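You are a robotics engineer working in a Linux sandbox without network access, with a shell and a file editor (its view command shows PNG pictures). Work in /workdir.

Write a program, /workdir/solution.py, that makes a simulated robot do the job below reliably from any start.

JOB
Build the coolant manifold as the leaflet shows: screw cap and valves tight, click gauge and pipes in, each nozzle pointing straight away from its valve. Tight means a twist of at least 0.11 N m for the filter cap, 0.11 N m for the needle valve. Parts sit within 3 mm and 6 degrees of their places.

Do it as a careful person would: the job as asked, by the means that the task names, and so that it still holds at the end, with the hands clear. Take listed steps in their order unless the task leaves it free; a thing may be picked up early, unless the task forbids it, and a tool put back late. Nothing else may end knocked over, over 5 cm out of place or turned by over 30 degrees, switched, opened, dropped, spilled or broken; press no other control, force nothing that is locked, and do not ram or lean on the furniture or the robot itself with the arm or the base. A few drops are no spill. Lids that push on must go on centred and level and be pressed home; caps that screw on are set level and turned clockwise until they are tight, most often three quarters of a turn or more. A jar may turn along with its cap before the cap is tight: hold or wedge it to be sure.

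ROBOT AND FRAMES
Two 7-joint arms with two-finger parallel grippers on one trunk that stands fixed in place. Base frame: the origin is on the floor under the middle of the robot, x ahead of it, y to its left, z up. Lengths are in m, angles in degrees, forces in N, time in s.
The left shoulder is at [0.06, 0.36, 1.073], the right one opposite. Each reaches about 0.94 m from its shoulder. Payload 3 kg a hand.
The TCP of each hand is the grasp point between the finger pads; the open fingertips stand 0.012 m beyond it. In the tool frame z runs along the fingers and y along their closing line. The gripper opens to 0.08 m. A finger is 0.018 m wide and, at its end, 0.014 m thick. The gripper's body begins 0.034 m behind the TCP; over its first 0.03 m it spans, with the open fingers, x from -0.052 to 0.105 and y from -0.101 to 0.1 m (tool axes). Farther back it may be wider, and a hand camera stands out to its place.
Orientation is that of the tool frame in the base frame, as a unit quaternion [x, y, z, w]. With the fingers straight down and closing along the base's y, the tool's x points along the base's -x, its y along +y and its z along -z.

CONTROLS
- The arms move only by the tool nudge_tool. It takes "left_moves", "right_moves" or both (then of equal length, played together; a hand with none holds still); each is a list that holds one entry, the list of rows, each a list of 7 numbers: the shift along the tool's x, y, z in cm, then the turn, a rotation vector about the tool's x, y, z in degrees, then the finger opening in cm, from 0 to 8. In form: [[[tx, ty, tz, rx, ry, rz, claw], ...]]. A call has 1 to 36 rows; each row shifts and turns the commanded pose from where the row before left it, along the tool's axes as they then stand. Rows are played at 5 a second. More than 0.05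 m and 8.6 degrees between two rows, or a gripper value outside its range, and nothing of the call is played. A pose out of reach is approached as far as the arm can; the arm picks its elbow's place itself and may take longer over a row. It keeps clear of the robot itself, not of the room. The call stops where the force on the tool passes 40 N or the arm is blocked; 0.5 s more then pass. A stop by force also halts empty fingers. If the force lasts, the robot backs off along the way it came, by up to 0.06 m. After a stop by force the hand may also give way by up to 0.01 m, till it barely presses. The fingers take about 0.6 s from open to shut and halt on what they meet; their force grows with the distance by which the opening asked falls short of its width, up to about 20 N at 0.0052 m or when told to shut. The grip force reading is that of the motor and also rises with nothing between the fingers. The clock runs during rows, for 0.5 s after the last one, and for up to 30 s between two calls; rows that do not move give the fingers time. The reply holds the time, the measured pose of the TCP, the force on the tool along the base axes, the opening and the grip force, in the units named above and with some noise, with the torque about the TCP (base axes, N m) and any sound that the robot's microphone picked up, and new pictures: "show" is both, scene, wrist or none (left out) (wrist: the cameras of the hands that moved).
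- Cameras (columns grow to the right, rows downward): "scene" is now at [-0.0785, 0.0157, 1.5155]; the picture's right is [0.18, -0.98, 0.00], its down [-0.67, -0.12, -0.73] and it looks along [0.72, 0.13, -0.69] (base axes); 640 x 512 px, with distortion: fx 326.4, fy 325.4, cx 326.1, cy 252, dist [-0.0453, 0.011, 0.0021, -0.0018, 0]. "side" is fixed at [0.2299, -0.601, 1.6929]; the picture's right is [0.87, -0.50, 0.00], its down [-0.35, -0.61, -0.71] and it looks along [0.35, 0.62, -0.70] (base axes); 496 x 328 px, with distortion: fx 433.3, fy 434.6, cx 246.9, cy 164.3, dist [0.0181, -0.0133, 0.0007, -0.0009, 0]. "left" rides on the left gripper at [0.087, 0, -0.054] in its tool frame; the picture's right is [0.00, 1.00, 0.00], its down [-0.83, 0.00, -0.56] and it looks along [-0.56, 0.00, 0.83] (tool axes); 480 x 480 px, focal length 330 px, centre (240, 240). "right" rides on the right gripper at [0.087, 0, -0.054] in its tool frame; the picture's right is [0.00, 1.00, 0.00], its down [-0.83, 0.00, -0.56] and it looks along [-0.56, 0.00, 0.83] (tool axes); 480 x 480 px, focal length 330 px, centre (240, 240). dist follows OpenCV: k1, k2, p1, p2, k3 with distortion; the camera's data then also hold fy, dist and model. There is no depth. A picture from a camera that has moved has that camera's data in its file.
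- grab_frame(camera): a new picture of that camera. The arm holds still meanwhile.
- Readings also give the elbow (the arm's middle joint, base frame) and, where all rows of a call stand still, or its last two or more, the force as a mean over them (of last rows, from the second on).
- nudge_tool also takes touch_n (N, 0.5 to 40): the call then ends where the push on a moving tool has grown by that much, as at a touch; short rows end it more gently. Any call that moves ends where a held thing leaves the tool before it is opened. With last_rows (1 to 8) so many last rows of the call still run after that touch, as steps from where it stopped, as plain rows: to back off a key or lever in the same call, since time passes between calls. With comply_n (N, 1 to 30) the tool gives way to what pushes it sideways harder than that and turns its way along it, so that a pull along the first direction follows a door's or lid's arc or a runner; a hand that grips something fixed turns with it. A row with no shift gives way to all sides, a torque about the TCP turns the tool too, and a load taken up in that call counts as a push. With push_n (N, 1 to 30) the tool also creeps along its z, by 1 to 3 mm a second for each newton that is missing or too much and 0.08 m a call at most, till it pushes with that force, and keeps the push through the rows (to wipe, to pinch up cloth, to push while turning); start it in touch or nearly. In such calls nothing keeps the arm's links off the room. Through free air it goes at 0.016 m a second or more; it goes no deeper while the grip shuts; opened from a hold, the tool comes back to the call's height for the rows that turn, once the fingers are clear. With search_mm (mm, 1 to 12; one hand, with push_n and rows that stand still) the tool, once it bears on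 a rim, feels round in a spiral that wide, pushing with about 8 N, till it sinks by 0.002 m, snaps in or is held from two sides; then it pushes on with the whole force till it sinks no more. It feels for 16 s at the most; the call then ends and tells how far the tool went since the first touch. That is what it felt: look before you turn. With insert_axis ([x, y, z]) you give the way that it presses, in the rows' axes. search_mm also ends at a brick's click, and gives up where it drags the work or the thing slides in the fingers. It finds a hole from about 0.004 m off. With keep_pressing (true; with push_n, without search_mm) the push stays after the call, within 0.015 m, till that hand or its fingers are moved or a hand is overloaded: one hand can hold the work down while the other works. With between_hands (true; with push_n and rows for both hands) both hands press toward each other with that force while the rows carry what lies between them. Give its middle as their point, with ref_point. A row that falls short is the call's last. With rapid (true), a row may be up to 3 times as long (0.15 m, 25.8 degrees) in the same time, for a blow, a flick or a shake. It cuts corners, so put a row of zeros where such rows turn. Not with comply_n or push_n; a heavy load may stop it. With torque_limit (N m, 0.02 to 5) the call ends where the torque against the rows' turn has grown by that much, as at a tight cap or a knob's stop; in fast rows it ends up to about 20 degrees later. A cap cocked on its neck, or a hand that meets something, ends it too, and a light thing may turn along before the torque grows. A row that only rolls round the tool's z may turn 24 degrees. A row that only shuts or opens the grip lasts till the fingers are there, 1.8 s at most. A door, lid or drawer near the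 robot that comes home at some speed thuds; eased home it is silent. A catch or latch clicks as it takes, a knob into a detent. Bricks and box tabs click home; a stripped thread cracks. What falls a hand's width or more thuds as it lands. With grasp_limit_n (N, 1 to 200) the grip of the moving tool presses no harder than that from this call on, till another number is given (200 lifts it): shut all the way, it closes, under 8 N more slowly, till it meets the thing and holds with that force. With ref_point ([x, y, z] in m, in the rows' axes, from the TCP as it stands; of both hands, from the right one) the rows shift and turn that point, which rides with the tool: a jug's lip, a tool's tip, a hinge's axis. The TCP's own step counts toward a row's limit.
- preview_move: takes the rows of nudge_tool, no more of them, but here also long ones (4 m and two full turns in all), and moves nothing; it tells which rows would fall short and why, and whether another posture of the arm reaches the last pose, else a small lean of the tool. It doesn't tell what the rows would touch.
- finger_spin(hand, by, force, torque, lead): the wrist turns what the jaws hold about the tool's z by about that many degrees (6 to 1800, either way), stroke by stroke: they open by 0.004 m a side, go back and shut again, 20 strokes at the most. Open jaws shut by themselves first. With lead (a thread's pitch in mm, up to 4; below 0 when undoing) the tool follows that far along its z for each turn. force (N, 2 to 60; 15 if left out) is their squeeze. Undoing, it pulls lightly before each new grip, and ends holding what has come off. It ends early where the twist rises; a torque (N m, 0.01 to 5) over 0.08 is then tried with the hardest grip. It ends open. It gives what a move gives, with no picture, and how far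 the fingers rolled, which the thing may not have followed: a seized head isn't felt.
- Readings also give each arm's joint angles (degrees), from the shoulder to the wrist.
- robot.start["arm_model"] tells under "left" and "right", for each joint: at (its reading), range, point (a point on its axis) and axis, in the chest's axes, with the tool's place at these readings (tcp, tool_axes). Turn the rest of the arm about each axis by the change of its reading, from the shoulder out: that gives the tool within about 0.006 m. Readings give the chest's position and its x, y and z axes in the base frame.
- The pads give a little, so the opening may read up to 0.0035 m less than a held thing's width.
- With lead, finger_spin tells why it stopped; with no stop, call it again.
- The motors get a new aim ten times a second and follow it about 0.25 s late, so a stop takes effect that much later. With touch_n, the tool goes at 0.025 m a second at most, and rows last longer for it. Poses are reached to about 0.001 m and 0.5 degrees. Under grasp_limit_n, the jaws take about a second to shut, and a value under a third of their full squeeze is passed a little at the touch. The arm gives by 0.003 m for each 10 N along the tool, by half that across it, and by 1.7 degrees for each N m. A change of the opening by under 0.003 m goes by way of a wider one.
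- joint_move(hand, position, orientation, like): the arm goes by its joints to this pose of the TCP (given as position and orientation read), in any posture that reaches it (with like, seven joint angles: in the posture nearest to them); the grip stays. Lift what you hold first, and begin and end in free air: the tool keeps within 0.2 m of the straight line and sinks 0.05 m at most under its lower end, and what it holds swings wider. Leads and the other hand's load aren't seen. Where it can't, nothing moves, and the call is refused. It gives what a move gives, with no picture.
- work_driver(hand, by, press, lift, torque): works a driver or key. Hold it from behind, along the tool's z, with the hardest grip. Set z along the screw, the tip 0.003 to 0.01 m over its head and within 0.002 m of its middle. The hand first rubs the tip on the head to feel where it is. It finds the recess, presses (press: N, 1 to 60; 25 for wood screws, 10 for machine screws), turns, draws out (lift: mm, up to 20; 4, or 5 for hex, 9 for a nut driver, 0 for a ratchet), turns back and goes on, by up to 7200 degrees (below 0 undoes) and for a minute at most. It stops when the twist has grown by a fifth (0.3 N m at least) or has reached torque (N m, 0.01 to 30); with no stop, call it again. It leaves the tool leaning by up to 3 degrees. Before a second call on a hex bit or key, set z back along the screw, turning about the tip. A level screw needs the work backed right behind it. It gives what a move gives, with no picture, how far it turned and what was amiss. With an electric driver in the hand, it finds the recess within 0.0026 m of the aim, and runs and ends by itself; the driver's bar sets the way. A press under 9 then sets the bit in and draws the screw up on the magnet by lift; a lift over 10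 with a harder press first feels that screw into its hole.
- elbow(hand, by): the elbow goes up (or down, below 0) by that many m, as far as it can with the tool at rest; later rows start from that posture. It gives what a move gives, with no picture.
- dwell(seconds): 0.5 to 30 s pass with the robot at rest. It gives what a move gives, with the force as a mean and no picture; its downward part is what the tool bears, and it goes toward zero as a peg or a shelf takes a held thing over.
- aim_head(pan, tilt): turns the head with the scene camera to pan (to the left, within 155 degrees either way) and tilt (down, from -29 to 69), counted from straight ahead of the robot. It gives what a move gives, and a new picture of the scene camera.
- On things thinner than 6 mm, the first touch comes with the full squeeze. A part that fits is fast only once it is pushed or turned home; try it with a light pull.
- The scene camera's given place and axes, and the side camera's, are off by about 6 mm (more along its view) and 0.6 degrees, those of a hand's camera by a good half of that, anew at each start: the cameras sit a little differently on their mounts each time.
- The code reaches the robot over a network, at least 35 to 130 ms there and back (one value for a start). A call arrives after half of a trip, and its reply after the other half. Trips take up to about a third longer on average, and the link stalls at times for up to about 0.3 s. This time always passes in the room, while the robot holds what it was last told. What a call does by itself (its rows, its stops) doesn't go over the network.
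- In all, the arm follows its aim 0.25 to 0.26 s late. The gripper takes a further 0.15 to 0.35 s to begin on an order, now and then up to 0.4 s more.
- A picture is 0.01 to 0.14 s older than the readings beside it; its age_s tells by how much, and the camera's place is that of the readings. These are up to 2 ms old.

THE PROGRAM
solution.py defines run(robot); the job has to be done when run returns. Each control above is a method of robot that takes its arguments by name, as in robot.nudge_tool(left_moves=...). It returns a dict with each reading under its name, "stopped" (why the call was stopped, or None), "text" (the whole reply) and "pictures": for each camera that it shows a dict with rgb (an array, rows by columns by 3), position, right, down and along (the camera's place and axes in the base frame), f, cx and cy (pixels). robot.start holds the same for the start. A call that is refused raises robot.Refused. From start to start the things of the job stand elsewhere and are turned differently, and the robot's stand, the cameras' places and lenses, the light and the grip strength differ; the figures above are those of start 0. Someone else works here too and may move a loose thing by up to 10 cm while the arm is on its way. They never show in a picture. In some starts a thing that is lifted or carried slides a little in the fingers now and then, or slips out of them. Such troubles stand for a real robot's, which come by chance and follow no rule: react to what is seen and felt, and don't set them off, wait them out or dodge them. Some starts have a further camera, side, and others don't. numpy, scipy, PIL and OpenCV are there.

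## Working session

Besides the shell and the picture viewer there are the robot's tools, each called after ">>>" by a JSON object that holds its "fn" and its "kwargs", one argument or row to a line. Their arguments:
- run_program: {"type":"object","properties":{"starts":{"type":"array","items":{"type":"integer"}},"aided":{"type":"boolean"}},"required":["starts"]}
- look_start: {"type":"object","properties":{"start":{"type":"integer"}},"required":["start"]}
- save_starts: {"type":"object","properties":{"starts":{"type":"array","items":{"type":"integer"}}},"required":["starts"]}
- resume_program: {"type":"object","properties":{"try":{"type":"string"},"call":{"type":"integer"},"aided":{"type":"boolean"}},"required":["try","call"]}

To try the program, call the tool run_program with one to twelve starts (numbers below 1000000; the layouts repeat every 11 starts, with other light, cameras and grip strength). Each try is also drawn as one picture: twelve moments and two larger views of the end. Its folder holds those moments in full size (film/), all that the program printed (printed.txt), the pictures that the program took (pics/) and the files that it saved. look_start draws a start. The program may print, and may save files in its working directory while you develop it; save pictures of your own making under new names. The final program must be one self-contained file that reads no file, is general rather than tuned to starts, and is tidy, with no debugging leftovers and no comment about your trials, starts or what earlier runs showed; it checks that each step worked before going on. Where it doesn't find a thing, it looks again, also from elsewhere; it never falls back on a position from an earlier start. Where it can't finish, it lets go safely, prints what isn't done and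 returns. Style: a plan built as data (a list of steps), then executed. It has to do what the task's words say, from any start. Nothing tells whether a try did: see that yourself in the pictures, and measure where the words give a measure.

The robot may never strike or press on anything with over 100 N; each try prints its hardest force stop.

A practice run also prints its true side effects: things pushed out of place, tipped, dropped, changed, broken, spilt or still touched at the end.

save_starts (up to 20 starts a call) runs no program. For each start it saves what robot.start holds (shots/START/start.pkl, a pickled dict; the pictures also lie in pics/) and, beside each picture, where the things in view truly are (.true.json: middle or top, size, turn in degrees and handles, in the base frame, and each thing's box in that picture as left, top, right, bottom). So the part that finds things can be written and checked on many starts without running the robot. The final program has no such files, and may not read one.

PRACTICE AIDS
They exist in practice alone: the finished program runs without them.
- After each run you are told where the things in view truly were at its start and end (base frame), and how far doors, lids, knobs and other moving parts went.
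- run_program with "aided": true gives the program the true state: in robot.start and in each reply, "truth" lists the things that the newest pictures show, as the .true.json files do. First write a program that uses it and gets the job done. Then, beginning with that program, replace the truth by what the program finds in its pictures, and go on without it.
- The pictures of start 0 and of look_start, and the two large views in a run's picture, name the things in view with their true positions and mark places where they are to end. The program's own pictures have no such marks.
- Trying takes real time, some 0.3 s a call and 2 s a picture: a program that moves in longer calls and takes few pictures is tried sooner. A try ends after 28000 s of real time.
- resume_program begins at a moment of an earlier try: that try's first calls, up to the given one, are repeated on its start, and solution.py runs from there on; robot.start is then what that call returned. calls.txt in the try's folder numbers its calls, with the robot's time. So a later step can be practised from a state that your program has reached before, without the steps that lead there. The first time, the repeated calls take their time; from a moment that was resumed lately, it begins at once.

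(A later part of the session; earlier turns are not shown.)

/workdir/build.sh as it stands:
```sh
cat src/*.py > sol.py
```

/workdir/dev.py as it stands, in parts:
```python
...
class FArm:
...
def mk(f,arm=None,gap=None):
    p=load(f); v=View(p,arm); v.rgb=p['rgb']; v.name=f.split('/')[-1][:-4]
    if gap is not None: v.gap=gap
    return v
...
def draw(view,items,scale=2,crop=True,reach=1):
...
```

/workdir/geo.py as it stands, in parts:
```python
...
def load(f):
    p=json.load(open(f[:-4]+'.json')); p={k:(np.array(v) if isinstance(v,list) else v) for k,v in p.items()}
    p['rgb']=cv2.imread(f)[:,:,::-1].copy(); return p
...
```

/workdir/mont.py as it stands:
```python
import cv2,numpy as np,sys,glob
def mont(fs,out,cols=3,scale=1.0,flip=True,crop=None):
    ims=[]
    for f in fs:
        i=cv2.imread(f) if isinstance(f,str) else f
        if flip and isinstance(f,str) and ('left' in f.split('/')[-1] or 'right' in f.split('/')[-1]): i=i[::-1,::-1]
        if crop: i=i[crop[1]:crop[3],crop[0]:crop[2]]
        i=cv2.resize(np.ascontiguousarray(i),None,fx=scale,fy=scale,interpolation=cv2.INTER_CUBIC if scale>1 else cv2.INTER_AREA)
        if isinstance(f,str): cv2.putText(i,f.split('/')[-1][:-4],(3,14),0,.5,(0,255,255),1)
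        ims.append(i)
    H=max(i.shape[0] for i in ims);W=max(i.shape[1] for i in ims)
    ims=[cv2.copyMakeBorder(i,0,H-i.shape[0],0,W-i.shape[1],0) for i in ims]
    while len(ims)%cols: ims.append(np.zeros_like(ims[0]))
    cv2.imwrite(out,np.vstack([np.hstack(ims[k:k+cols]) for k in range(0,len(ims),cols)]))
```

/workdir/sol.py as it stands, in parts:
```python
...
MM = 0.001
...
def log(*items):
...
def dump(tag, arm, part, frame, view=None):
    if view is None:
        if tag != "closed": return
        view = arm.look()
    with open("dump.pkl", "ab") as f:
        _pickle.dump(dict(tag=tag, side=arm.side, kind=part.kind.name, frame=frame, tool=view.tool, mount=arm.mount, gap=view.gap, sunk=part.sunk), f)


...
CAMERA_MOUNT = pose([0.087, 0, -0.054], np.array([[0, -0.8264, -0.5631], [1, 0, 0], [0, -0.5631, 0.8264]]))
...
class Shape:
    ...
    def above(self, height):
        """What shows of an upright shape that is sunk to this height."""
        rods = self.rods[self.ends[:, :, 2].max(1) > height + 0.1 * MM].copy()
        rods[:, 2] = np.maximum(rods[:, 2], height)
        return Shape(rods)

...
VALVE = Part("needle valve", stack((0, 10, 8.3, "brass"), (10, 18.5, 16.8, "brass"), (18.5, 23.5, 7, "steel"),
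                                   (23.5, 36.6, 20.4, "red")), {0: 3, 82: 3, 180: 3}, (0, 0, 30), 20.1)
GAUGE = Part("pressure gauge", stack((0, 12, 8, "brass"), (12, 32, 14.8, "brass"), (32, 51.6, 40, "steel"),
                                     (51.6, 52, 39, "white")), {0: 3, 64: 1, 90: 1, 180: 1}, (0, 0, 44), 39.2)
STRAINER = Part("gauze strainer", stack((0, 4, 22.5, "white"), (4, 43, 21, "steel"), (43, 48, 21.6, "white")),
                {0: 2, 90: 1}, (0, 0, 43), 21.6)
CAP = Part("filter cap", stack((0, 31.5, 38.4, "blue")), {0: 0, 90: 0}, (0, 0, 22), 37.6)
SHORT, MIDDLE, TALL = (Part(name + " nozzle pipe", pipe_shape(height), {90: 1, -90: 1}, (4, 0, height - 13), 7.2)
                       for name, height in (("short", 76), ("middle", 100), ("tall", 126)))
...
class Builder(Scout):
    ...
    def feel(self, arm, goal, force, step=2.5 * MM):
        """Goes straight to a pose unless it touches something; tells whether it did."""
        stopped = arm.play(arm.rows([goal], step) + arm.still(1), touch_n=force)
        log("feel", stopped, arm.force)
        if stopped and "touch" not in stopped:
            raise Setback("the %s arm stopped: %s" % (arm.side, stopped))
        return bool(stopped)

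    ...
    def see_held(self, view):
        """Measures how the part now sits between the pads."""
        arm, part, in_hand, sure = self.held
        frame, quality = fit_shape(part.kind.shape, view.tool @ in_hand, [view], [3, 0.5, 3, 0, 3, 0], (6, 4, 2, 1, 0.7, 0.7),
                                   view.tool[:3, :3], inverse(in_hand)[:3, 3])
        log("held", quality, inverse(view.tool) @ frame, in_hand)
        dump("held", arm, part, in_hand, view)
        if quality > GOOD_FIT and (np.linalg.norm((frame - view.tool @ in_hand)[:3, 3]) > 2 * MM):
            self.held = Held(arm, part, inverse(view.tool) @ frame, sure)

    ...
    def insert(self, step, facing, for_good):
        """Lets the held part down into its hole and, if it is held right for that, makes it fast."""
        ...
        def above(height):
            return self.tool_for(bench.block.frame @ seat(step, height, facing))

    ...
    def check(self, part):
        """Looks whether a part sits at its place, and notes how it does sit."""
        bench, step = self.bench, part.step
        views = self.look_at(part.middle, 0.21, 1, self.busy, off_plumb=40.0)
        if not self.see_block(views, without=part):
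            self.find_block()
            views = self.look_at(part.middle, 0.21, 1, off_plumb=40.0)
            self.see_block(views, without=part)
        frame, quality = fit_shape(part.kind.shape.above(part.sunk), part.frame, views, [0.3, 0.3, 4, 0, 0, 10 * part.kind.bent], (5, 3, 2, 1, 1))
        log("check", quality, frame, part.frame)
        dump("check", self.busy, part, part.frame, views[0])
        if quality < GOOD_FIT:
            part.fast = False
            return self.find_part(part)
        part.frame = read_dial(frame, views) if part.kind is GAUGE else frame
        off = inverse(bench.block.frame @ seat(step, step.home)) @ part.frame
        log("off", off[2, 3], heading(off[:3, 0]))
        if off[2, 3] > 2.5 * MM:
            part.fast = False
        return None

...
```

```bash
cd /workdir/runs/009_start4; cat log.txt | cut -c1-220; ls pics | wc -l
```

```text
  58 block 0.5467 [742.9 68.8 740.0 y3.2 t0.0] [741.0 69.8 740.0 y3.1 t0.0]
  58 block 0.8828 [743.0 68.6 740.0 y3.3 t0.0] [742.9 68.8 740.0 y3.2 t0.0]
  79 block 0.3264 [742.3 69.4 740.0 y3.2 t0.0] [743.0 68.6 740.0 y3.3 t0.0]
  80 block 0.8492 [742.9 68.9 740.0 y3.2 t0.0] [742.3 69.4 740.0 y3.2 t0.0]
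  95 short nozzle pipe 0.6308 [813.9 -164.1 746.2 y-34.0 t0.8] None
  95 middle nozzle pipe 0.6289 [791.1 -214.5 747.2 y-9.3 t0.6] None
  95 tall nozzle pipe 0.6149 [836.4 -114.6 746.2 y-24.7 t0.2] None
 100 filter cap 0.7399 [607.9 -239.7 740.0 y0.0 t0.0] None
 100 gauze strainer 0.651 [647.1 -119.0 740.0 y0.0 t0.0] None
 100 needle valve 0.5671 [847.0 313.2 740.0 y0.0 t0.0] None
 100 needle valve 0.5611 [772.5 142.3 740.0 y0.0 t0.0] None
 100 needle valve 0.5327 [788.8 276.5 740.0 y0.0 t0.0] None
 100 pressure gauge 0.5202 [604.0 437.7 740.0 y0.0 t0.0] None
 104 carry 5.88 [633.0 76.0 759.0 y90.0 t180.0] [740.9 68.8 759.0 y3.2 t180.0] 9
 117 block 0.8189 [742.9 68.8 740.0 y3.2 t0.0] [742.9 68.9 740.0 y3.2 t0.0]
 119 feel None [0.4, 0.9, -0.4]
 125 lifted [-0.03, 0.23, -11.52] [0.01, 0.06, 0.0]
 135 feel None [0.9, 0.0, -11.3]
 153 block 0.8085 [634.3 78.9 740.0 y89.3 t0.0] [634.2 78.2 740.0 y89.5 t0.0]
 154 block 0.8523 [634.1 78.8 740.0 y89.8 t0.0] [634.3 78.9 740.0 y89.3 t0.0]
 166 gauze strainer 0.6439 [645.8 -120.2 740.0 y0.0 t0.0] [647.1 -119.0 740.0 y0.0 t0.0]
 171 gauze strainer 0.5521 [647.0 -119.0 740.0 y0.0 t0.0] [645.8 -120.2 740.0 y0.0 t0.0]
 171 grasp 6.337e-09 right 0 True
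 173 feel None [-0.3, 0.1, 0.5]
 193 held 0.7703 [-2.4 0.2 49.0 y119.9 t177.7] [-0.4 0.0 47.3 y119.9 t179.7]
 193 block 0.7505 [635.4 78.2 740.0 y89.4 t0.0] [634.1 78.8 740.0 y89.8 t0.0]
 199 feel stopped in row 7 (right hand): the force on the tool changed by as much as was asked; the commanded pose now lies on the row's line, as far along as the tool got [-0.5, -0.3, -0.1]
 199 SETBACK the right arm stopped: stopped in row 7 (right hand): the force on the tool changed by as much as was asked; the commanded pose now lies on the row's line, as far along as the tool got
 205 block 0.9346 [634.4 79.2 740.0 y89.5 t0.0] [635.4 78.2 740.0 y89.4 t0.0]
 209 held 0.7642 [-2.5 0.1 49.2 y119.9 t177.9] [-2.4 0.2 49.0 y119.9 t177.7]
 209 block 0.7141 [635.5 78.4 740.0 y89.4 t0.0] [634.4 79.2 740.0 y89.5 t0.0]
 222 feel stopped in row 7 (right hand): the force on the tool changed by as much as was asked; the commanded pose now lies on the row's line, as far along as the tool got [-1.6, 0.3, -0.9]
 222 SETBACK the right arm stopped: stopped in row 7 (right hand): the force on the tool changed by as much as was asked; the commanded pose now lies on the row's line, as far along as the tool got
 229 block 0.9281 [634.1 79.2 740.0 y89.5 t0.0] [635.5 78.4 740.0 y89.4 t0.0]
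 234 held 0.7667 [-2.4 0.1 49.2 y119.9 t177.9] [-2.4 0.2 49.0 y119.9 t177.7]
 234 block 0.6828 [635.5 79.1 740.0 y89.4 t0.0] [634.1 79.2 740.0 y89.5 t0.0]
 244 feel None [0.6, -0.5, 0.2]
 244 down 6.504
 244 in 6.504    
 251 block 0.8597 [634.8 78.2 740.0 y89.5 t0.0] [635.5 79.1 740.0 y89.4 t0.0]
 251 check 0.5234 [634.0 -11.6 748.7 y-90.5 t0.0] [634.0 -11.8 746.0 y-90.5 t0.0]
 251 off 0.002722 180
 264 gauze strainer 0.5224 [633.3 -11.2 748.7 y-90.5 t0.0] [634.0 -11.6 748.7 y-90.5 t0.0]
 269 gauze strainer 0.5867 [629.7 -12.6 746.1 y-90.1 t6.0] [633.3 -11.2 748.7 y-90.5 t0.0]
 269 grasp 0.1625 left 0 True
 272 feel None [-0.1, -0.2, 0.2]
 277 feel None [0.4, 0.2, -0.2]
 286 held 0.756 [-3.0 -0.3 48.1 y179.7 t177.5] [-2.4 0.0 47.8 y179.7 t177.1]
 286 block 0.7519 [634.0 78.5 740.0 y89.9 t0.0] [634.8 78.2 740.0 y89.5 t0.0]
 291 feel stopped in row 8 (left hand): the force on the tool changed by as much as was asked; the commanded pose now lies on the row's line, as far along as the tool got [1.3, -0.1, 0.0]
 291 SETBACK the left arm stopped: stopped in row 8 (left hand): the force on the tool changed by as much as was asked; the commanded pose now lies on the row's line, as far along as the tool got
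 297 block 0.8651 [634.2 79.0 740.0 y89.8 t0.0] [634.0 78.5 740.0 y89.9 t0.0]
 302 held 0.7644 [-3.6 -0.3 48.0 y179.7 t176.6] [-2.4 0.0 47.8 y179.7 t177.1]
 302 block 0.7542 [633.7 78.9 740.0 y89.9 t0.0] [634.2 79.0 740.0 y89.8 t0.0]
 310 feel stopped in row 8 (left hand): the force on the tool changed by as much as was asked; the commanded pose now lies on the row's line, as far along as the tool got [0.5, 0.1, 0.7]
 310 SETBACK the left arm stopped: stopped in row 8 (left hand): the force on the tool changed by as much as was asked; the commanded pose now lies on the row's line, as far along as the tool got
 316 block 0.859 [634.5 79.0 740.0 y89.8 t0.0] [633.7 78.9 740.0 y89.9 t0.0]
 321 held 0.75 [-4.0 -0.2 48.2 y179.7 t176.4] [-2.4 0.0 47.8 y179.7 t177.1]
 321 block 0.7519 [633.8 78.7 740.0 y89.8 t0.0] [634.5 79.0 740.0 y89.8 t0.0]
 334 feel None [-0.1, 0.4, 0.0]
 334 down 6.113
 334 in 6.113      
 341 block 0.7996 [633.7 78.9 740.0 y89.8 t0.0] [633.8 78.7 740.0 y89.8 t0.0]
 341 check 0.4777 [633.3 -11.3 748.9 y-30.2 t0.0] [633.3 -11.1 746.0 y-30.2 t0.0]
 341 off 0.002857 -120
 346 gauze strainer 0.4788 [633.4 -11.7 748.9 y-30.2 t0.0] [633.3 -11.3 748.9 y-30.2 t0.0]
 350 gauze strainer 0.5987 [628.9 -11.5 746.1 y-30.3 t7.0] [633.4 -11.7 748.9 y-30.2 t0.0]
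 350 grasp 0.1493 left 0 True
 353 feel None [-0.8, 0.8, -0.2]
 361 feel None [0.3, -0.7, 0.5]
 369 held 0.7696 [-2.0 -0.1 47.2 y120.1 t178.5] [0.4 0.0 47.1 y120.1 t179.9]
 369 block 0.793 [633.9 78.6 740.0 y89.7 t0.0] [633.7 78.9 740.0 y89.8 t0.0]
 373 feel stopped in row 7 (left hand): the force on the tool changed by as much as was asked; the commanded pose now lies on the row's line, as far along as the tool got [0.9, -0.5, 0.3]
 373 SETBACK the left arm stopped: stopped in row 7 (left hand): the force on the tool changed by as much as was asked; the commanded pose now lies on the row's line, as far along as the tool got
90
```

View /workdir/runs/009_start4/film.png

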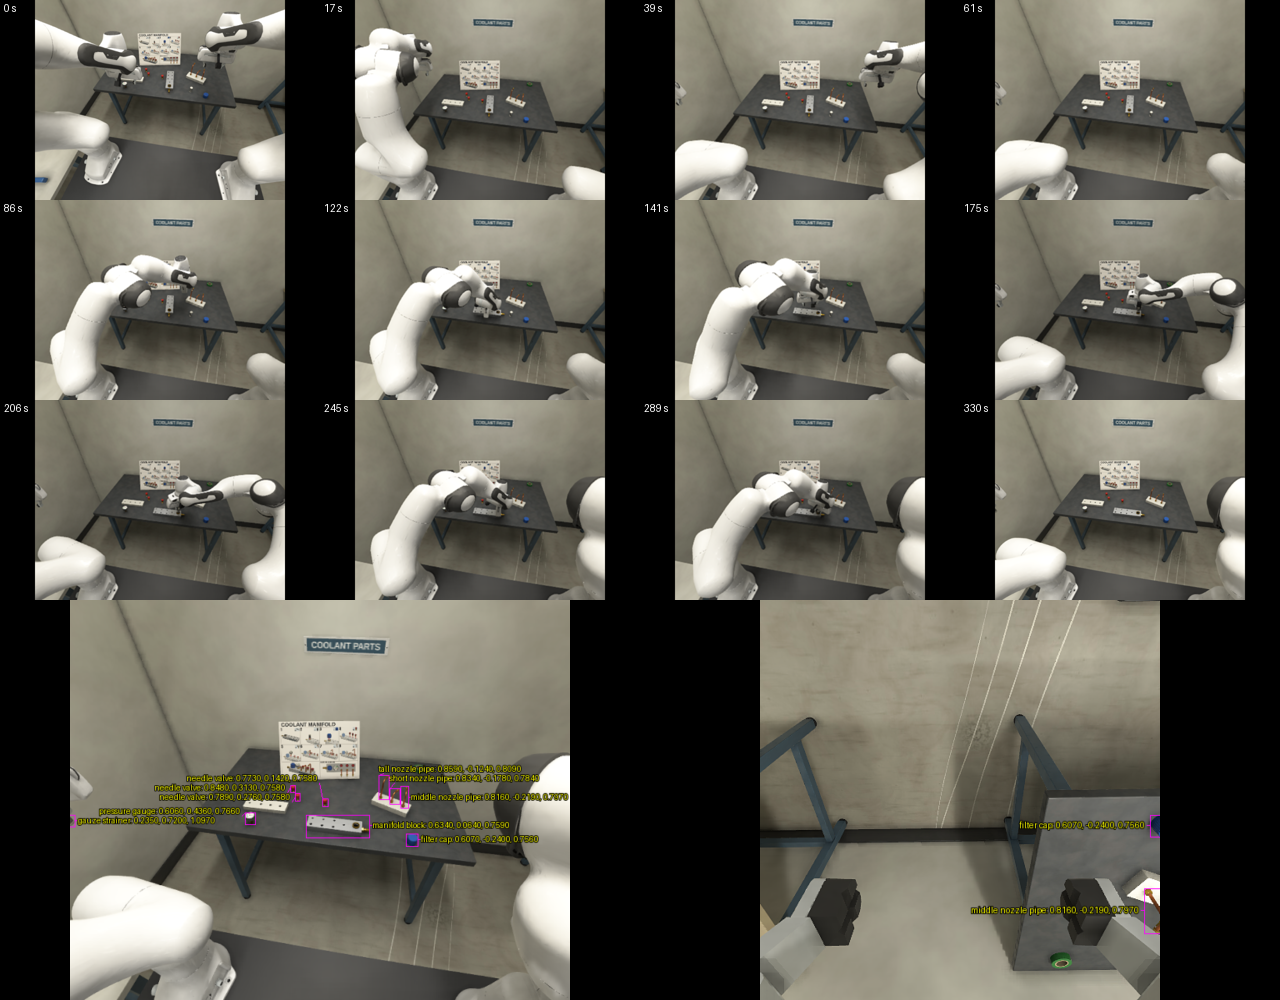

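```bash
cd /workdir; cat runs/009_start4/calls.txt | cut -c1-150 | sed -n 55,100p; ls runs/009_start4/pics | grep png | tr '\n' ' '
cat >> dev.py <<'EOF'
def dumps(run):
    out=[]
    with open(f'{run}/dump.pkl','rb') as f:
        while True:
            try: out.append(pickle.load(f))
            except EOFError: break
    views=[]
    for f in sorted(glob.glob(f'{run}/pics/*_left.png')+glob.glob(f'{run}/pics/*_right.png')):
        j=json.load(open(f[:-4]+'.json')); views.append((f,np.array(j['position'])))
    for d in out:
        c=(d['tool']@CAMERA_MOUNT)[:3,3]
        f=min(views,key=lambda v:np.linalg.norm(v[1]-c))[0]
        a=FArm(d['side']); a.mount=d['mount']; a.width=d['gap']; d['file']=f; d['arm']=a
    return out
def dview(d): return mk(d['file'],d['arm'])
KINDS={k.name:k for k in (VALVE,GAUGE,STRAINER,CAP,SHORT,MIDDLE,TALL)}
EOF
cat > /tmp/v1.py <<'EOF'
import sys; sys.path.insert(0,'/workdir')
from dev import *
D=dumps('/workdir/runs/009_start4')
ims=[]
for d in D[:5]:
    v=dview(d); print(d['tag'],d['file'])
    F=d['frame'] if d['tag']=='check' else v.tool@d['frame']
    k=KINDS[d['kind']]
    if d['tag'] in('closed','check') or len(ims)==1: ims.append(draw(v,[(k.shape.above(d['sunk']),F)],scale=3 if d['tag']!='check' else 8))
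mont(ims,'/tmp/a.png',3)
EOF
python3 /tmp/v1.py
```

```text
55 162.0 s nudge_tool
56 163.2 s nudge_tool
57 164.7 s nudge_tool
58 164.8 s grab_frame
59 166.8 s nudge_tool
60 174.8 s nudge_tool
61 175.8 s nudge_tool
62 175.9 s grab_frame
63 177.5 s nudge_tool
64 178.7 s nudge_tool
65 180.8 s nudge_tool
66 181.8 s nudge_tool
67 184.4 s nudge_tool
68 184.5 s grab_frame
69 187.4 s nudge_tool
70 187.5 s grab_frame
71 188.9 s nudge_tool
72 190.1 s nudge_tool
73 191.4 s nudge_tool
74 192.6 s nudge_tool
75 193.8 s nudge_tool
76 195.0 s nudge_tool
77 197.1 s nudge_tool
78 198.1 s nudge_tool
79 200.6 s nudge_tool
80 200.8 s grab_frame
81 203.4 s nudge_tool
82 203.5 s grab_frame
83 204.9 s nudge_tool
84 206.1 s nudge_tool
85 211.9 s nudge_tool
86 213.4 s nudge_tool
87 215.2 s nudge_tool
88 217.9 s nudge_tool
89 218.0 s grab_frame
90 226.3 s nudge_tool
91 232.4 s nudge_tool
92 232.5 s grab_frame
93 236.7 s nudge_tool
94 236.8 s grab_frame
95 238.2 s nudge_tool
96 241.3 s nudge_tool
97 242.8 s nudge_tool
98 242.9 s grab_frame
99 245.0 s nudge_tool
100 248.0 s nudge_tool
000_left.png 000_right.png 000_scene.png 000_side.png 004_scene.png 007_left.png 009_left.png 012_left.png 014_left.png 018_right.png 021_right.png 024_right.png 026_right.png 029_right.png 034_left.png 036_left.png 039_left.png 042_left.png 044_left.png 047_left.png 060_left.png 062_left.png 065_left.png 069_right.png 072_right.png 076_right.png 081_right.png 088_right.png 090_right.png 101_right.png 103_right.png 112_right.png 116_left.png 118_left.png 122_left.png 127_left.png 134_left.png 136_left.png 145_left.png 147_left.png 157_left.png 159_left.png 161_left.png 169_left.png 173_left.png closed /workdir/runs/009_start4/pics/076_right.png
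held /workdir/runs/009_start4/pics/081_right.png
held /workdir/runs/009_start4/pics/090_right.png
held /workdir/runs/009_start4/pics/103_right.png
check /workdir/runs/009_start4/pics/112_right.png
```

View /tmp/a.png

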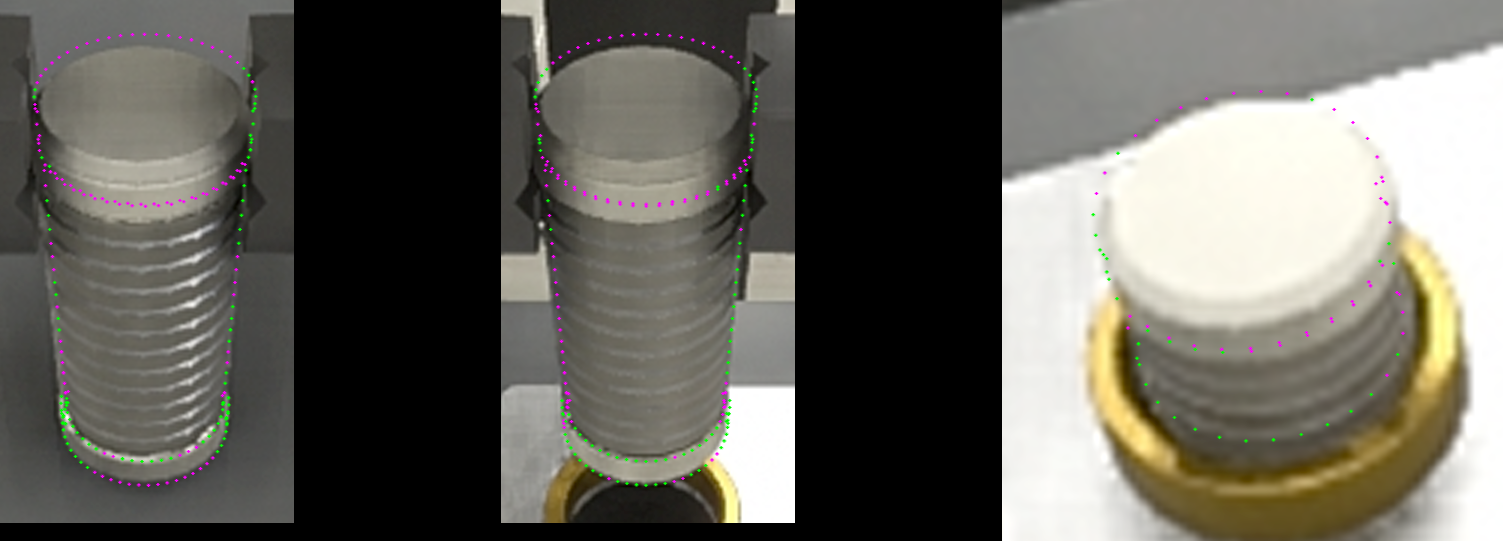

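```bash
cd /workdir; python3 - <<'EOF'
import re
p='src/50_build.py'; s=open(p).read()
s=s.replace('"touch" not in stopped','"as much as was asked" not in stopped')
s=s.replace('log("feel", stopped, arm.force)','log("feel", str(stopped)[:20], arm.force)')
s=s.replace('[:3, 3]) > 2 * MM):\n            self.held','[:3, 3]) > 4.5 * MM):\n            self.held')
s=s.replace('if off[2, 3] > 2.5 * MM:','if off[2, 3] > 4.5 * MM:')
open(p,'w').write(s)
EOF
sh build.sh; cp sol.py solution.py
```

```text
(no output)
```

>>> {"fn": "run_program", "kwargs": {
  "starts": [4,6]
}}

```text
start 4: the program ran to its end; ended at 1021 s after 296 calls; force stops 0; side effects: mf pipe0 is still touched; picture: runs/010_start4/film.png
truly, at the start (base frame, m): manifold block middle [0.728, 0.068, 0.759], turned 4.0 degrees; gauze strainer middle [0.648, -0.119, 0.764], turned 104.0 degrees; filter cap middle [0.607, -0.24, 0.756], turned -135.0 degrees; pressure gauge middle [0.606, 0.436, 0.766], turned 54.0 degrees; needle valve middle [0.848, 0.313, 0.758], turned -81.0 degrees; short nozzle pipe middle [0.834, -0.178, 0.784], turned 56.0 degrees; needle valve middle [0.773, 0.142, 0.758], turned 139.0 degrees; middle nozzle pipe middle [0.816, -0.219, 0.797], turned 81.0 degrees; needle valve middle [0.789, 0.276, 0.758], turned 162.0 degrees; tall nozzle pipe middle [0.859, -0.124, 0.809], turned 66.0 degrees; pipe holder middle [0.814, -0.164, 0.753], turned -114.0 degrees; valve holder middle [0.715, 0.41, 0.75], turned -90.0 degrees
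truly, at the end (base frame, m): manifold block middle [0.628, 0.065, 0.759], turned 89.0 degrees; gauze strainer middle [0.627, -0.009, 0.77], turned -103.0 degrees; filter cap middle [0.627, -0.009, 0.786], turned 51.0 degrees; pressure gauge middle [0.628, 0.041, 0.784], turned 92.0 degrees; needle valve middle [0.612, 0.178, 0.779], turned 54.0 degrees; short nozzle pipe middle [0.341, -0.649, 1.086], turned -91.0 degrees; needle valve middle [0.61, 0.084, 0.779], turned -57.0 degrees; middle nozzle pipe middle [0.816, -0.219, 0.797], turned 81.0 degrees; needle valve middle [0.611, 0.131, 0.779], turned 79.0 degrees; tall nozzle pipe middle [0.859, -0.124, 0.809], turned 66.0 degrees
  setback: the short nozzle pipe doesn't go into its hole
  setback: the short nozzle pipe doesn't go into its hole
  setback: the short nozzle pipe doesn't go into its hole
  setback: the short nozzle pipe doesn't go into its hole
  setback: the short nozzle pipe doesn't go into its hole
Not done: click the short pipe in; click the middle pipe in; click the tall pipe in

start 6: the program ran to its end; ended at 559 s after 154 calls; force stops 0; side effects: none; picture: runs/010_start6/film.png
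truly, at the start (base frame, m): manifold block middle [0.819, 0.23, 0.759], turned -3.0 degrees; gauze strainer middle [0.8, 0.111, 0.764], turned -111.0 degrees; filter cap middle [0.676, -0.212, 0.756], turned -61.0 degrees; pressure gauge middle [0.8, 0.636, 0.766], turned 129.0 degrees; needle valve middle [0.594, 0.381, 0.758], turned -175.0 degrees; short nozzle pipe middle [0.897, -0.022, 0.784], turned 93.0 degrees; needle valve middle [0.626, 0.076, 0.758], turned 5.0 degrees; middle nozzle pipe middle [0.908, -0.065, 0.797], turned 118.0 degrees; needle valve middle [0.647, 0.349, 0.758], turned -8.0 degrees; tall nozzle pipe middle [0.885, 0.036, 0.809], turned 103.0 degrees; valve holder middle [0.715, 0.46, 0.75], turned -90.0 degrees; pipe holder middle [0.874, -0.023, 0.753], turned -77.0 degrees
truly, at the end (base frame, m): manifold block middle [0.696, 0.026, 0.759], turned 75.0 degrees; gauze strainer middle [0.677, -0.047, 0.77], turned -113.0 degrees; filter cap middle [0.677, -0.046, 0.786], turned -158.0 degrees; pressure gauge middle [0.8, 0.636, 0.766], turned 129.0 degrees; needle valve middle [0.594, 0.381, 0.758], turned -175.0 degrees; short nozzle pipe middle [0.897, -0.022, 0.784], turned 93.0 degrees; needle valve middle [0.684, 0.049, 0.779], turned -46.0 degrees; middle nozzle pipe middle [0.908, -0.065, 0.797], turned 118.0 degrees; needle valve middle [0.775, 0.173, 0.749], turned 88.0 degrees; tall nozzle pipe middle [0.885, 0.036, 0.809], turned 103.0 degrees
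  setback: the left arm stopped: stopped in row 15 (left hand): the held thing left the tool; the commanded pose is now the measured one
  setback: there is no way to take the needle valve
  setback: there is no way to take the needle valve
  setback: there is no way to take the needle valve
  setback: there is no way to take the needle valve
Not done: screw the second valve in; screw the third valve in; click the gauge in; click the short pipe in; click the middle pipe in; click the tall pipe in
```

```bash
cd /workdir/runs; ls | tail -3; cut -c1-200 010_start4/log.txt | sed -n '20,$p'
```

```text
009_start4
010_start4
010_start6
 168 block 0.8715 [632.5 78.6 740.0 y89.4 t0.0] [632.6 78.6 740.0 y89.2 t0.0]
 182 gauze strainer 0.646 [646.5 -119.8 740.0 y0.0 t0.0] [647.0 -119.4 740.0 y0.0 t0.0]
 187 gauze strainer 0.6091 [646.7 -118.1 740.0 y0.0 t0.0] [646.5 -119.8 740.0 y0.0 t0.0]
 187 grasp 6.339e-09 right 0 True
 191 feel None [-0.2, -0.2, -0.2]
 209 held 0.7796 [-3.3 -0.2 48.1 y120.1 t177.8] [-0.1 0.0 46.6 y120.1 t180.0]
 209 block 0.6539 [633.1 78.3 740.0 y89.3 t0.0] [632.5 78.6 740.0 y89.4 t0.0]
 215 feel stopped in row 8 (ri [-0.3, 0.5, -0.5]
 215 down 35.8
 251 press None [-0.04, -1.12, 6.65]     
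 251 searched 5.003  [0.3528, -0.3208, 1.2105]
right joints allow a turn about the tool's z of: [200.0, -180.0]
the right tool went since the first touch: [-0.0002, -0.0001, -0.0008]
chest position: [0.0001, -0.0, 1.0731]
chest axes: [[1.0, 0.0, 0.0], [0.0, 1.0, 0.0001], [0.0, -0.0001, 1.0]]
head pan, tilt: [9.0, 39.9]
 251 in 5.003     
 259 block 0.8649 [633.8 79.6 740.0 y88.8 t0.0] [633.1 78.3 740.0 y89.3 t0.0]
 259 check 0.53 [631.8 -10.3 748.0 y148.8 t0.0] [631.9 -10.4 746.0 y148.8 t0.0]
 259 off 0.002039 60
 259 Done: put the strainer into the neck
 265 filter cap 0.8458 [606.7 -240.2 740.0 y0.0 t0.0] [607.9 -239.5 740.0 y0.0 t0.0]
 271 filter cap 0.599 [607.1 -239.3 740.0 y0.0 t0.0] [606.7 -240.2 740.0 y0.0 t0.0]
 271 grasp 8.373e-09 right 0 True
 275 feel None [0.0, 0.7, -0.1]
 303 held 0.6245 [-0.6 0.2 28.1 y104.9 t174.1] [0.1 -0.0 26.5 y105.0 t180.0]
 303 block 0.6132 [634.4 78.6 740.0 y88.6 t0.0] [633.8 79.6 740.0 y88.8 t0.0]
 313 feel None [-0.9, -0.5, -0.8]
 313 down 36.9
 313 in 36.9    
 400 spin the twist at the wrist rose to the torque asked for 1152 8 [0.6323, -0.0112, 0.7956] 0.0594     
 407 block 0.607 [635.2 78.5 740.0 y88.5 t0.0] [634.4 78.6 740.0 y88.6 t0.0]
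 407 check 0.679 [633.1 -11.3 769.1 y88.5 t0.0] [632.9 -11.5 771.0 y88.5 t0.0]
 407 off -0.001928 -1.146e-16
 407 Done: screw the filter cap on
 419 needle valve 0.5106 [772.9 142.2 740.0 y0.0 t0.0] [772.0 142.7 740.0 y0.0 t0.0]
 424 needle valve 0.56 [772.9 142.2 740.0 y0.0 t0.0] [772.9 142.2 740.0 y0.0 t0.0]
 424 grasp 0.002519 left 0 True
 429 feel None [0.3, -0.4, 0.2]
 446 held 0.7317 [-0.7 -0.1 33.4 y-14.8 t178.8] [0.2 -0.0 33.8 y-14.8 t179.7]
 446 block 0.8512 [633.9 78.8 740.0 y88.8 t0.0] [635.2 78.5 740.0 y88.5 t0.0]
 452 feel stopped in row 7 (le [-0.5, 0.1, -0.6]
 452 down 28.5
 482 press None [-0.58, -0.06, 7.48]    
 482 searched 22.4 .0705, -0.4022, 1.3654]
left joints allow a turn about the tool's z of: [240.0, -160.0]
the left tool went since the first touch: [0.0019, 0.0002, -0.0018]
chest position: [-0.0, 0.0002, 1.0731]
chest axes: [[1.0, 0.0, 0.0001], [0.0, 1.0, -0.0001], [-0.0001, 0.0001, 1.0]]
head pan, tilt: [9.0, 39.9]
 482 in 22.4    
 562 spin None 1120 7 [0.6162, 0.0818, 0.7948] 0.0329     
 605 spin the twist at the wrist rose to the torque asked for 301 4 [0.6167, 0.0827, 0.7943] 0.0325      
 612 block 0.7708 [633.5 78.6 740.0 y86.4 t0.0] [633.9 78.8 740.0 y88.8 t0.0]
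 612 check 0.5908 [615.6 82.8 761.1 y86.4 t0.0] [615.7 82.7 760.0 y86.4 t0.0]
 612 off 0.001057 -2.448e-16
 612 Done: screw the first valve in
 618 needle valve 0.5249 [788.3 275.8 740.0 y0.0 t0.0] [788.7 276.2 740.0 y0.0 t0.0]
 622 needle valve 0.5722 [788.2 276.1 740.0 y0.0 t0.0] [788.3 275.8 740.0 y0.0 t0.0]
 622 grasp 3.573e-09 left 0 True
 627 feel None [0.1, -0.1, -0.1]
 642 held 0.7448 [-1.0 -0.5 33.4 y90.1 t179.2] [0.3 -0.0 33.5 y90.1 t179.9]
 642 block 0.7014 [633.2 78.7 740.0 y86.6 t0.0] [633.5 78.6 740.0 y86.4 t0.0]
 649 feel stopped in row 8 (le [1.4, 0.2, -5.2]
 649 down 24.5
 649 in 24.5    
 729 spin None 1100 7 [0.6149, 0.1293, 0.7958] 0.0326     
 779 spin the twist at the wrist rose to the torque asked for 466 5 [0.6149, 0.1306, 0.7955] 0.0326      
 786 block 0.7333 [630.4 80.0 740.0 y88.0 t0.0] [633.2 78.7 740.0 y86.6 t0.0]
 786 check 0.5699 [614.0 130.5 760.6 y88.0 t0.0] [614.2 130.6 760.0 y88.0 t0.0]
 786 off 0.000573 1.094e-15
 786 Done: screw the second valve in
 792 needle valve 0.5287 [846.8 312.9 740.0 y0.0 t0.0] [846.4 313.0 740.0 y0.0 t0.0]
 796 needle valve 0.5293 [847.1 313.3 740.0 y0.0 t0.0] [846.8 312.9 740.0 y0.0 t0.0]
 796 grasp 0.6691 left 10 True
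 799 feel None [0.0, -0.1, 0.1]
 815 held 0.7417 [-4.9 -0.1 32.5 y-0.3 t168.8] [-4.8 -0.0 33.1 y-0.3 t170.0]
 815 block 0.5301 [630.2 79.8 740.0 y88.0 t0.0] [630.4 80.0 740.0 y88.0 t0.0]
 821 feel stopped in row 9 (le [-1.2, 0.2, -0.3]
 821 down 24.1
 821 in 24.1   
 828 block 0.7777 [629.7 80.2 740.0 y87.9 t0.0] [630.2 79.8 740.0 y88.0 t0.0]
 828 check 0.6648 [615.2 177.7 763.8 y132.9 t0.0] [615.2 177.7 764.0 y132.9 t0.0]
 828 off 0.003844 45
 832 block 0.6725 [629.8 80.2 740.0 y87.9 t0.0] [629.7 80.2 740.0 y87.9 t0.0]
 835 feel None [-0.6, -0.4, 0.0]
 919 spin None 1040 7 [0.6127, 0.1786, 0.7953] 0.033            
 983 spin the twist at the wrist rose to the torque asked for 389 6 [0.6124, 0.1779, 0.794] 0.0334             
 989 block 0.7704 [628.0 80.9 740.0 y89.0 t0.0] [629.8 80.2 740.0 y87.9 t0.0]
 989 check 0.6626 [611.9 178.2 760.1 y89.0 t0.0] [611.8 178.2 760.0 y89.0 t0.0]
 989 off 5.5e-05 5.671e-16
 989 Done: screw the third valve in
 994 pressure gauge 0.5551 [605.1 437.3 740.0 y0.0 t0.0] [603.9 438.0 740.0 y0.0 t0.0]
 997 pressure gauge 0.5728 [604.8 437.2 740.0 y53.0 t0.0] [605.1 437.3 740.0 y53.0 t0.0]
1002 pressure gauge 0.5459 [605.3 437.6 740.0 y52.0 t0.0] [604.8 437.2 740.0 y52.0 t0.0]
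1002 grasp 6.158e-09 left 0 True
1004 feel None [0.5, 0.1, 0.8]
1022 held 0.6935 [-2.2 -0.2 53.8 y15.1 t178.8] [-0.1 0.0 48.1 y15.1 t179.9]
1023 block 0.444 [628.0 81.2 740.0 y89.0 t0.0] [628.0 80.9 740.0 y89.0 t0.0]
1034 feel stopped in row 5 (le [0.3, 0.7, -0.8]
1034 down 29.47
1043 press stopped in row 10 (left hand): it sank and bears again, or is held from two sides; the commanded pose is now the measured one [-0.29, 0.35, 5.49]         snap
1043 searched 17.6 h: [-0.0001, -0.0031, -0.012]
chest position: [0.0001, 0.0001, 1.0731]
chest axes: [[1.0, 0.0, 0.0], [0.0, 1.0, 0.0], [0.0, 0.0, 1.0]]
head pan, tilt: [9.0, 39.9]
heard: snap
stopped in row 10 (left hand): it sank and bears again, or is held from two sides; the commanded pose is now the measured one
1043 in 17.6         snap
1050 block 0.6595 [627.7 80.8 740.0 y88.9 t0.0] [628.0 81.2 740.0 y89.0 t0.0]
1050 check 0.5634 [627.2 40.9 757.3 y88.9 t0.0] [627.0 40.8 758.0 y88.9 t0.0]
1050 off -0.00069 2
1050 Done: click the gauge in
1061 short nozzle pipe 0.4878 [815.6 -163.0 746.1 y-36.6 t0.7] [813.9 -164.2 746.1 y-34.1 t0.7]
1065 short nozzle pipe 0.5671 [816.1 -162.6 745.3 y-34.7 t2.3] [815.6 -163.0 746.1 y-36.6 t0.7]
1065 grasp 4.652 right 50 True
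1070 feel None [-1.2, 0.5, 0.1]
1086 held 0.7112 [-52.5 0.2 49.7 y0.0 t132.7] [-50.3 0.0 42.8 y0.0 t131.0]
1087 block 0.2339 [629.4 83.7 740.0 y94.6 t0.0] [627.7 80.8 740.0 y88.9 t0.0]
1093 block 0.6705 [628.2 81.2 740.0 y88.8 t0.0] [627.7 80.8 740.0 y88.9 t0.0]
1099 held 0.7023 [-54.0 0.3 46.3 y0.0 t129.0] [-52.5 0.2 49.7 y0.0 t132.7]
1099 block 0.3003 [629.2 82.4 740.0 y93.4 t0.0] [628.2 81.2 740.0 y88.8 t0.0]
1107 block 0.6698 [628.2 81.5 740.0 y88.8 t0.0] [628.2 81.2 740.0 y88.8 t0.0]
1113 held 0.7048 [-53.9 0.3 46.6 y0.0 t129.2] [-52.5 0.2 49.7 y0.0 t132.7]
1114 block 0.4995 [628.9 81.2 740.0 y88.8 t0.0] [628.2 81.5 740.0 y88.8 t0.0]
1126 feel stopped in row 11 (r [0.5, -0.5, 1.3]
1126 down 19.94
1129 press None [0.74, -0.53, 10.45]        
1129 in 19.74        
1133 SETBACK the short nozzle pipe doesn't go into its hole
1139 block 0.6727 [628.3 81.2 740.0 y88.8 t0.0] [628.9 81.2 740.0 y88.8 t0.0]
1144 held 0.6959 [-52.8 0.3 47.0 y0.0 t130.1] [-52.5 0.2 49.7 y0.0 t132.7]
1144 block 0.2742 [629.2 80.7 740.0 y89.6 t0.0] [628.3 81.2 740.0 y88.8 t0.0]
1151 block 0.6637 [628.0 81.4 740.0 y88.8 t0.0] [628.3 81.2 740.0 y88.8 t0.0]
1156 held 0.6749 [-51.4 0.3 51.2 y0.0 t133.3] [-52.5 0.2 49.7 y0.0 t132.7]
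1156 block 0.2787 [629.1 83.0 740.0 y96.7 t0.0] [628.0 81.4 740.0 y88.8 t0.0]
1162 block 0.6838 [628.4 81.4 740.0 y88.8 t0.0] [628.0 81.4 740.0 y88.8 t0.0]
1168 held 0.6767 [-50.1 0.3 53.2 y0.0 t135.1] [-52.5 0.2 49.7 y0.0 t132.7]
1168 block 0.5281 [628.9 80.7 740.0 y88.8 t0.0] [628.4 81.4 740.0 y88.8 t0.0]
1179 feel stopped in row 13 (r [0.4, 0.6, 0.3]
1179 down 19.34
1184 press None [0.77, -0.63, 10.47]      
1184 in 18.94      
1187 SETBACK the short nozzle pipe doesn't go into its hole
1195 block 0.6821 [628.1 81.2 740.0 y88.8 t0.0] [628.9 80.7 740.0 y88.8 t0.0]
1201 held 0.6891 [-49.3 0.4 52.5 y0.0 t135.1] [-52.5 0.2 49.7 y0.0 t132.7]
1201 block 0.3979 [629.0 80.9 740.0 y88.8 t0.0] [628.1 81.2 740.0 y88.8 t0.0]
1207 block 0.6572 [627.9 81.4 740.0 y88.8 t0.0] [628.1 81.2 740.0 y88.8 t0.0]
1213 held 0.7026 [-52.1 0.3 46.6 y0.0 t130.1] [-52.5 0.2 49.7 y0.0 t132.7]
1213 block 0.4998 [628.9 81.7 740.0 y88.8 t0.0] [627.9 81.4 740.0 y88.8 t0.0]
1222 feel stopped in row 13 (r [-0.4, -0.4, -0.4]
1222 down 19.73
1226 press None [0.66, -0.93, 11.19]     
1226 in 19.54     
1230 SETBACK the short nozzle pipe doesn't go into its hole
1237 block 0.6713 [628.0 81.5 740.0 y88.8 t0.0] [628.9 81.7 740.0 y88.8 t0.0]
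1242 held 0.6857 [-50.3 0.3 49.6 y0.0 t133.1] [-52.5 0.2 49.7 y0.0 t132.7]
1242 block 0.2396 [628.7 79.3 740.0 y83.1 t0.0] [628.0 81.5 740.0 y88.8 t0.0]
1248 block 0.6631 [627.9 81.1 740.0 y88.8 t0.0] [628.0 81.5 740.0 y88.8 t0.0]
1254 held 0.682 [-49.3 0.4 52.6 y0.0 t135.1] [-52.5 0.2 49.7 y0.0 t132.7]
1254 block 0.2771 [629.1 83.1 740.0 y94.5 t0.0] [627.9 81.1 740.0 y88.8 t0.0]
1259 block 0.6652 [628.0 81.5 740.0 y88.8 t0.0] [627.9 81.1 740.0 y88.8 t0.0]
1263 held 0.6833 [-49.2 0.4 52.9 y0.0 t135.1] [-52.5 0.2 49.7 y0.0 t132.7]
1263 block 0.2903 [629.0 80.9 740.0 y89.5 t0.0] [628.0 81.5 740.0 y88.8 t0.0]
1268 block 0.6701 [628.1 81.4 740.0 y88.8 t0.0] [628.0 81.5 740.0 y88.8 t0.0]
1273 held 0.6789 [-48.7 0.4 53.8 y-0.0 t135.8] [-49.2 0.4 52.9 y0.0 t135.1]
1273 block 0.5221 [628.9 81.8 740.0 y88.8 t0.0] [628.1 81.4 740.0 y88.8 t0.0]
1283 feel stopped in row 13 (r [-0.3, -0.2, 0.0]
1283 down 19.37
1288 press None [0.33, -1.17, 10.96]     
1288 in 18.98     
1292 SETBACK the short nozzle pipe doesn't go into its hole
1298 block 0.6336 [628.0 81.6 740.0 y88.8 t0.0] [628.9 81.8 740.0 y88.8 t0.0]
1304 held 0.6757 [-47.7 0.5 52.4 y0.0 t135.6] [-49.2 0.4 52.9 y0.0 t135.1]
1305 block 0.4688 [629.0 83.6 740.0 y88.8 t0.0] [628.0 81.6 740.0 y88.8 t0.0]
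1310 feel stopped in row 12 (r [0.3, 0.0, 1.2]
1310 down 19.17
1313 press None [0.46, -1.49, 10.73]    
1313 in 18.98    
1316 SETBACK the short nozzle pipe doesn't go into its hole
```

```bash
cd /workdir/runs; cut -c1-170 010_start6/log.txt | grep -v '^[a-z]' | sed -n '13,$p'; cat > /tmp/v1.py <<'EOF'
import sys; sys.path.insert(0,'/workdir')
from dev import *
D=dumps('/workdir/runs/010_start4')
for d in D: print(d['tag'],d['kind'],d['file'][-13:])
P=[d for d in D if 'short' in d['kind']]
mont([P[0]['file'],P[1]['file'],P[3]['file']],'/tmp/a.png',3,1.1)
EOF
python3 /tmp/v1.py | head -24
```

```text
  99 needle valve 0.4906 [593.9 382.1 740.0 y0.0 t0.0] None
 105 carry 8.317 [699.5 41.1 759.0 y75.0 t165.0] [832.3 229.5 759.0 y-2.6 t165.0] 9
 119 block 0.675 [834.6 229.2 740.0 y-2.7 t0.0] [834.3 229.4 740.0 y-2.6 t0.0]
 122 feel None [0.6, -0.1, -1.1]
 129 lifted [-0.03, 0.06, -11.41] [0.03, 0.03, 0.02]
 141 feel None [-0.1, 0.2, -8.8]
 158 block 0.7559 [700.6 42.1 740.0 y75.4 t0.0] [700.3 42.4 740.0 y75.6 t0.0]
 159 block 0.871 [700.5 42.2 740.0 y75.6 t0.0] [700.6 42.1 740.0 y75.4 t0.0]
 164 gauze strainer 0.6243 [801.5 112.2 740.0 y0.0 t0.0] [801.3 110.8 740.0 y0.0 t0.0]
 173 gauze strainer 0.6473 [801.1 110.7 740.0 y0.0 t0.0] [801.5 112.2 740.0 y0.0 t0.0]
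 173 grasp 0.742 left 0 True
 177 feel None [-0.3, -0.3, 0.5]
 190 held 0.819 [-3.2 0.2 47.2 y-15.0 t178.0] [-0.3 0.0 47.1 y-14.9 t180.0]
 190 block 0.7998 [700.3 42.2 740.0 y75.7 t0.0] [700.5 42.2 740.0 y75.6 t0.0]
 196 feel stopped in row 12 (l [0.8, 0.5, -0.4]
 196 down 27.4
 230 press None [0.12, -0.36, 7.24]    
 230 searched 5.7 2, -0.3174, 1.3888]
 230 in 5.7    
 240 block 0.715 [700.0 41.5 740.0 y74.5 t0.0] [700.3 42.2 740.0 y75.7 t0.0]
 240 check 0.6497 [675.7 -45.2 745.3 y-0.5 t0.0] [676.0 -45.2 746.0 y-0.5 t0.0]
 240 off -0.000707 -75
 240 Done: put the strainer into the neck
 251 filter cap 0.7577 [675.7 -211.8 740.0 y0.0 t0.0] [675.6 -210.8 740.0 y0.0 t0.0]
 257 filter cap 0.7066 [675.7 -211.8 740.0 y0.0 t0.0] [675.7 -211.8 740.0 y0.0 t0.0]
 257 grasp 5.318e-09 right 0 True
 259 feel None [0.3, 0.7, -0.3]
 286 held 0.7039 [-1.9 0.3 29.3 y-44.8 t179.3] [0.1 0.0 26.5 y-44.8 t179.8]
 286 block 0.4931 [700.8 41.9 740.0 y74.4 t0.0] [700.0 41.5 740.0 y74.5 t0.0]
 297 feel stopped in row 18 (r [-1.2, -0.1, -0.2]
 297 down 34.7
 297 in 34.7   
 380 spin None 1020 7 [0.6773, -0.0449, 0.7965] 0.0577    
 411 spin the twist at the wrist rose to the torque asked for 42 2 [0.6773, -0.0454, 0.7968] 0.0577     
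 417 block 0.5981 [701.3 41.7 740.0 y74.6 t0.0] [700.8 41.9 740.0 y74.4 t0.0]
 417 check 0.4854 [677.4 -44.9 768.2 y74.6 t0.0] [677.4 -45.0 771.0 y74.6 t0.0]
 417 off -0.00279 4.283e-15
 417 Done: screw the filter cap on
 428 needle valve 0.54 [626.0 75.9 740.0 y0.0 t0.0] [626.5 76.7 740.0 y0.0 t0.0]
 433 needle valve 0.5803 [626.3 76.1 740.0 y0.0 t0.0] [626.0 75.9 740.0 y0.0 t0.0]
 433 grasp 5.179e-10 left 0 True
 436 feel None [-0.7, 0.1, 0.2]
 448 held 0.7172 [-1.2 -0.2 33.6 y-149.7 t179.6] [-0.1 -0.0 33.8 y-149.7 t179.9]
 448 block 0.7066 [701.2 41.1 740.0 y74.6 t0.0] [701.3 41.7 740.0 y74.6 t0.0]
 456 feel stopped in row 9 (le [0.0, -0.9, 0.3]
 456 down 24.1
 456 in 24.1     
 529 spin None 1110 7 [0.684, 0.0487, 0.7948] 0.0323      
 572 spin the twist at the wrist rose to the torque asked for 324 4 [0.6834, 0.0485, 0.794] 0.0322       
 580 block 0.7823 [700.1 41.1 740.0 y74.7 t0.0] [701.2 41.1 740.0 y74.6 t0.0]
 580 check 0.6502 [683.5 48.6 760.1 y74.7 t0.0] [683.5 48.7 760.0 y74.7 t0.0]
 580 off 0.0001186 4.68e-15
 580 Done: screw the first valve in
 586 needle valve 0.5513 [647.2 348.2 740.0 y0.0 t0.0] [647.0 348.3 740.0 y0.0 t0.0]
 591 needle valve 0.5938 [647.3 348.7 740.0 y0.0 t0.0] [647.2 348.2 740.0 y0.0 t0.0]
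 591 grasp 6.336e-10 left 0 True
 594 feel None [0.3, 0.4, 0.5]
 606 SETBACK the left arm stopped: stopped in row 15 (left hand): the held thing left the tool; the commanded pose is now the measured one
 619 block 0.8275 [700.4 41.3 740.0 y74.8 t0.0] [700.1 41.1 740.0 y74.7 t0.0]
 619 needle valve 0.6158 [792.4 172.9 746.8 y-91.6 t82.0] [692.2 107.8 831.0 y85.3 t0.5]
 624 block 0.8681 [700.2 41.5 740.0 y74.8 t0.0] [700.4 41.3 740.0 y74.8 t0.0]
 625 SETBACK there is no way to take the needle valve
 631 block 0.8631 [700.2 41.7 740.0 y74.8 t0.0] [700.2 41.5 740.0 y74.8 t0.0]
 638 SETBACK there is no way to take the needle valve
 648 block 0.8555 [700.1 41.5 740.0 y74.8 t0.0] [700.2 41.7 740.0 y74.8 t0.0]
 655 SETBACK there is no way to take the needle valve
 666 block 0.8584 [700.1 41.3 740.0 y74.8 t0.0] [700.1 41.5 740.0 y74.8 t0.0]
 673 SETBACK there is no way to take the needle valve
closed gauze strainer 085_right.png
held gauze strainer 089_right.png
check gauze strainer 099_right.png
closed filter cap 109_right.png
held filter cap 114_right.png
check filter cap 123_right.png
closed needle valve /135_left.png
held needle valve /139_left.png
check needle valve /151_left.png
closed needle valve /162_left.png
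held needle valve /166_left.png
check needle valve /177_left.png
closed needle valve /188_left.png
held needle valve /191_left.png
check needle valve /198_left.png
check needle valve /212_left.png
closed pressure gauge /223_left.png
held pressure gauge /226_left.png
check pressure gauge /239_left.png
closed short nozzle pipe 249_right.png
held short nozzle pipe 252_right.png
held short nozzle pipe 256_right.png
held short nozzle pipe 261_right.png
held short nozzle pipe 274_right.png
```

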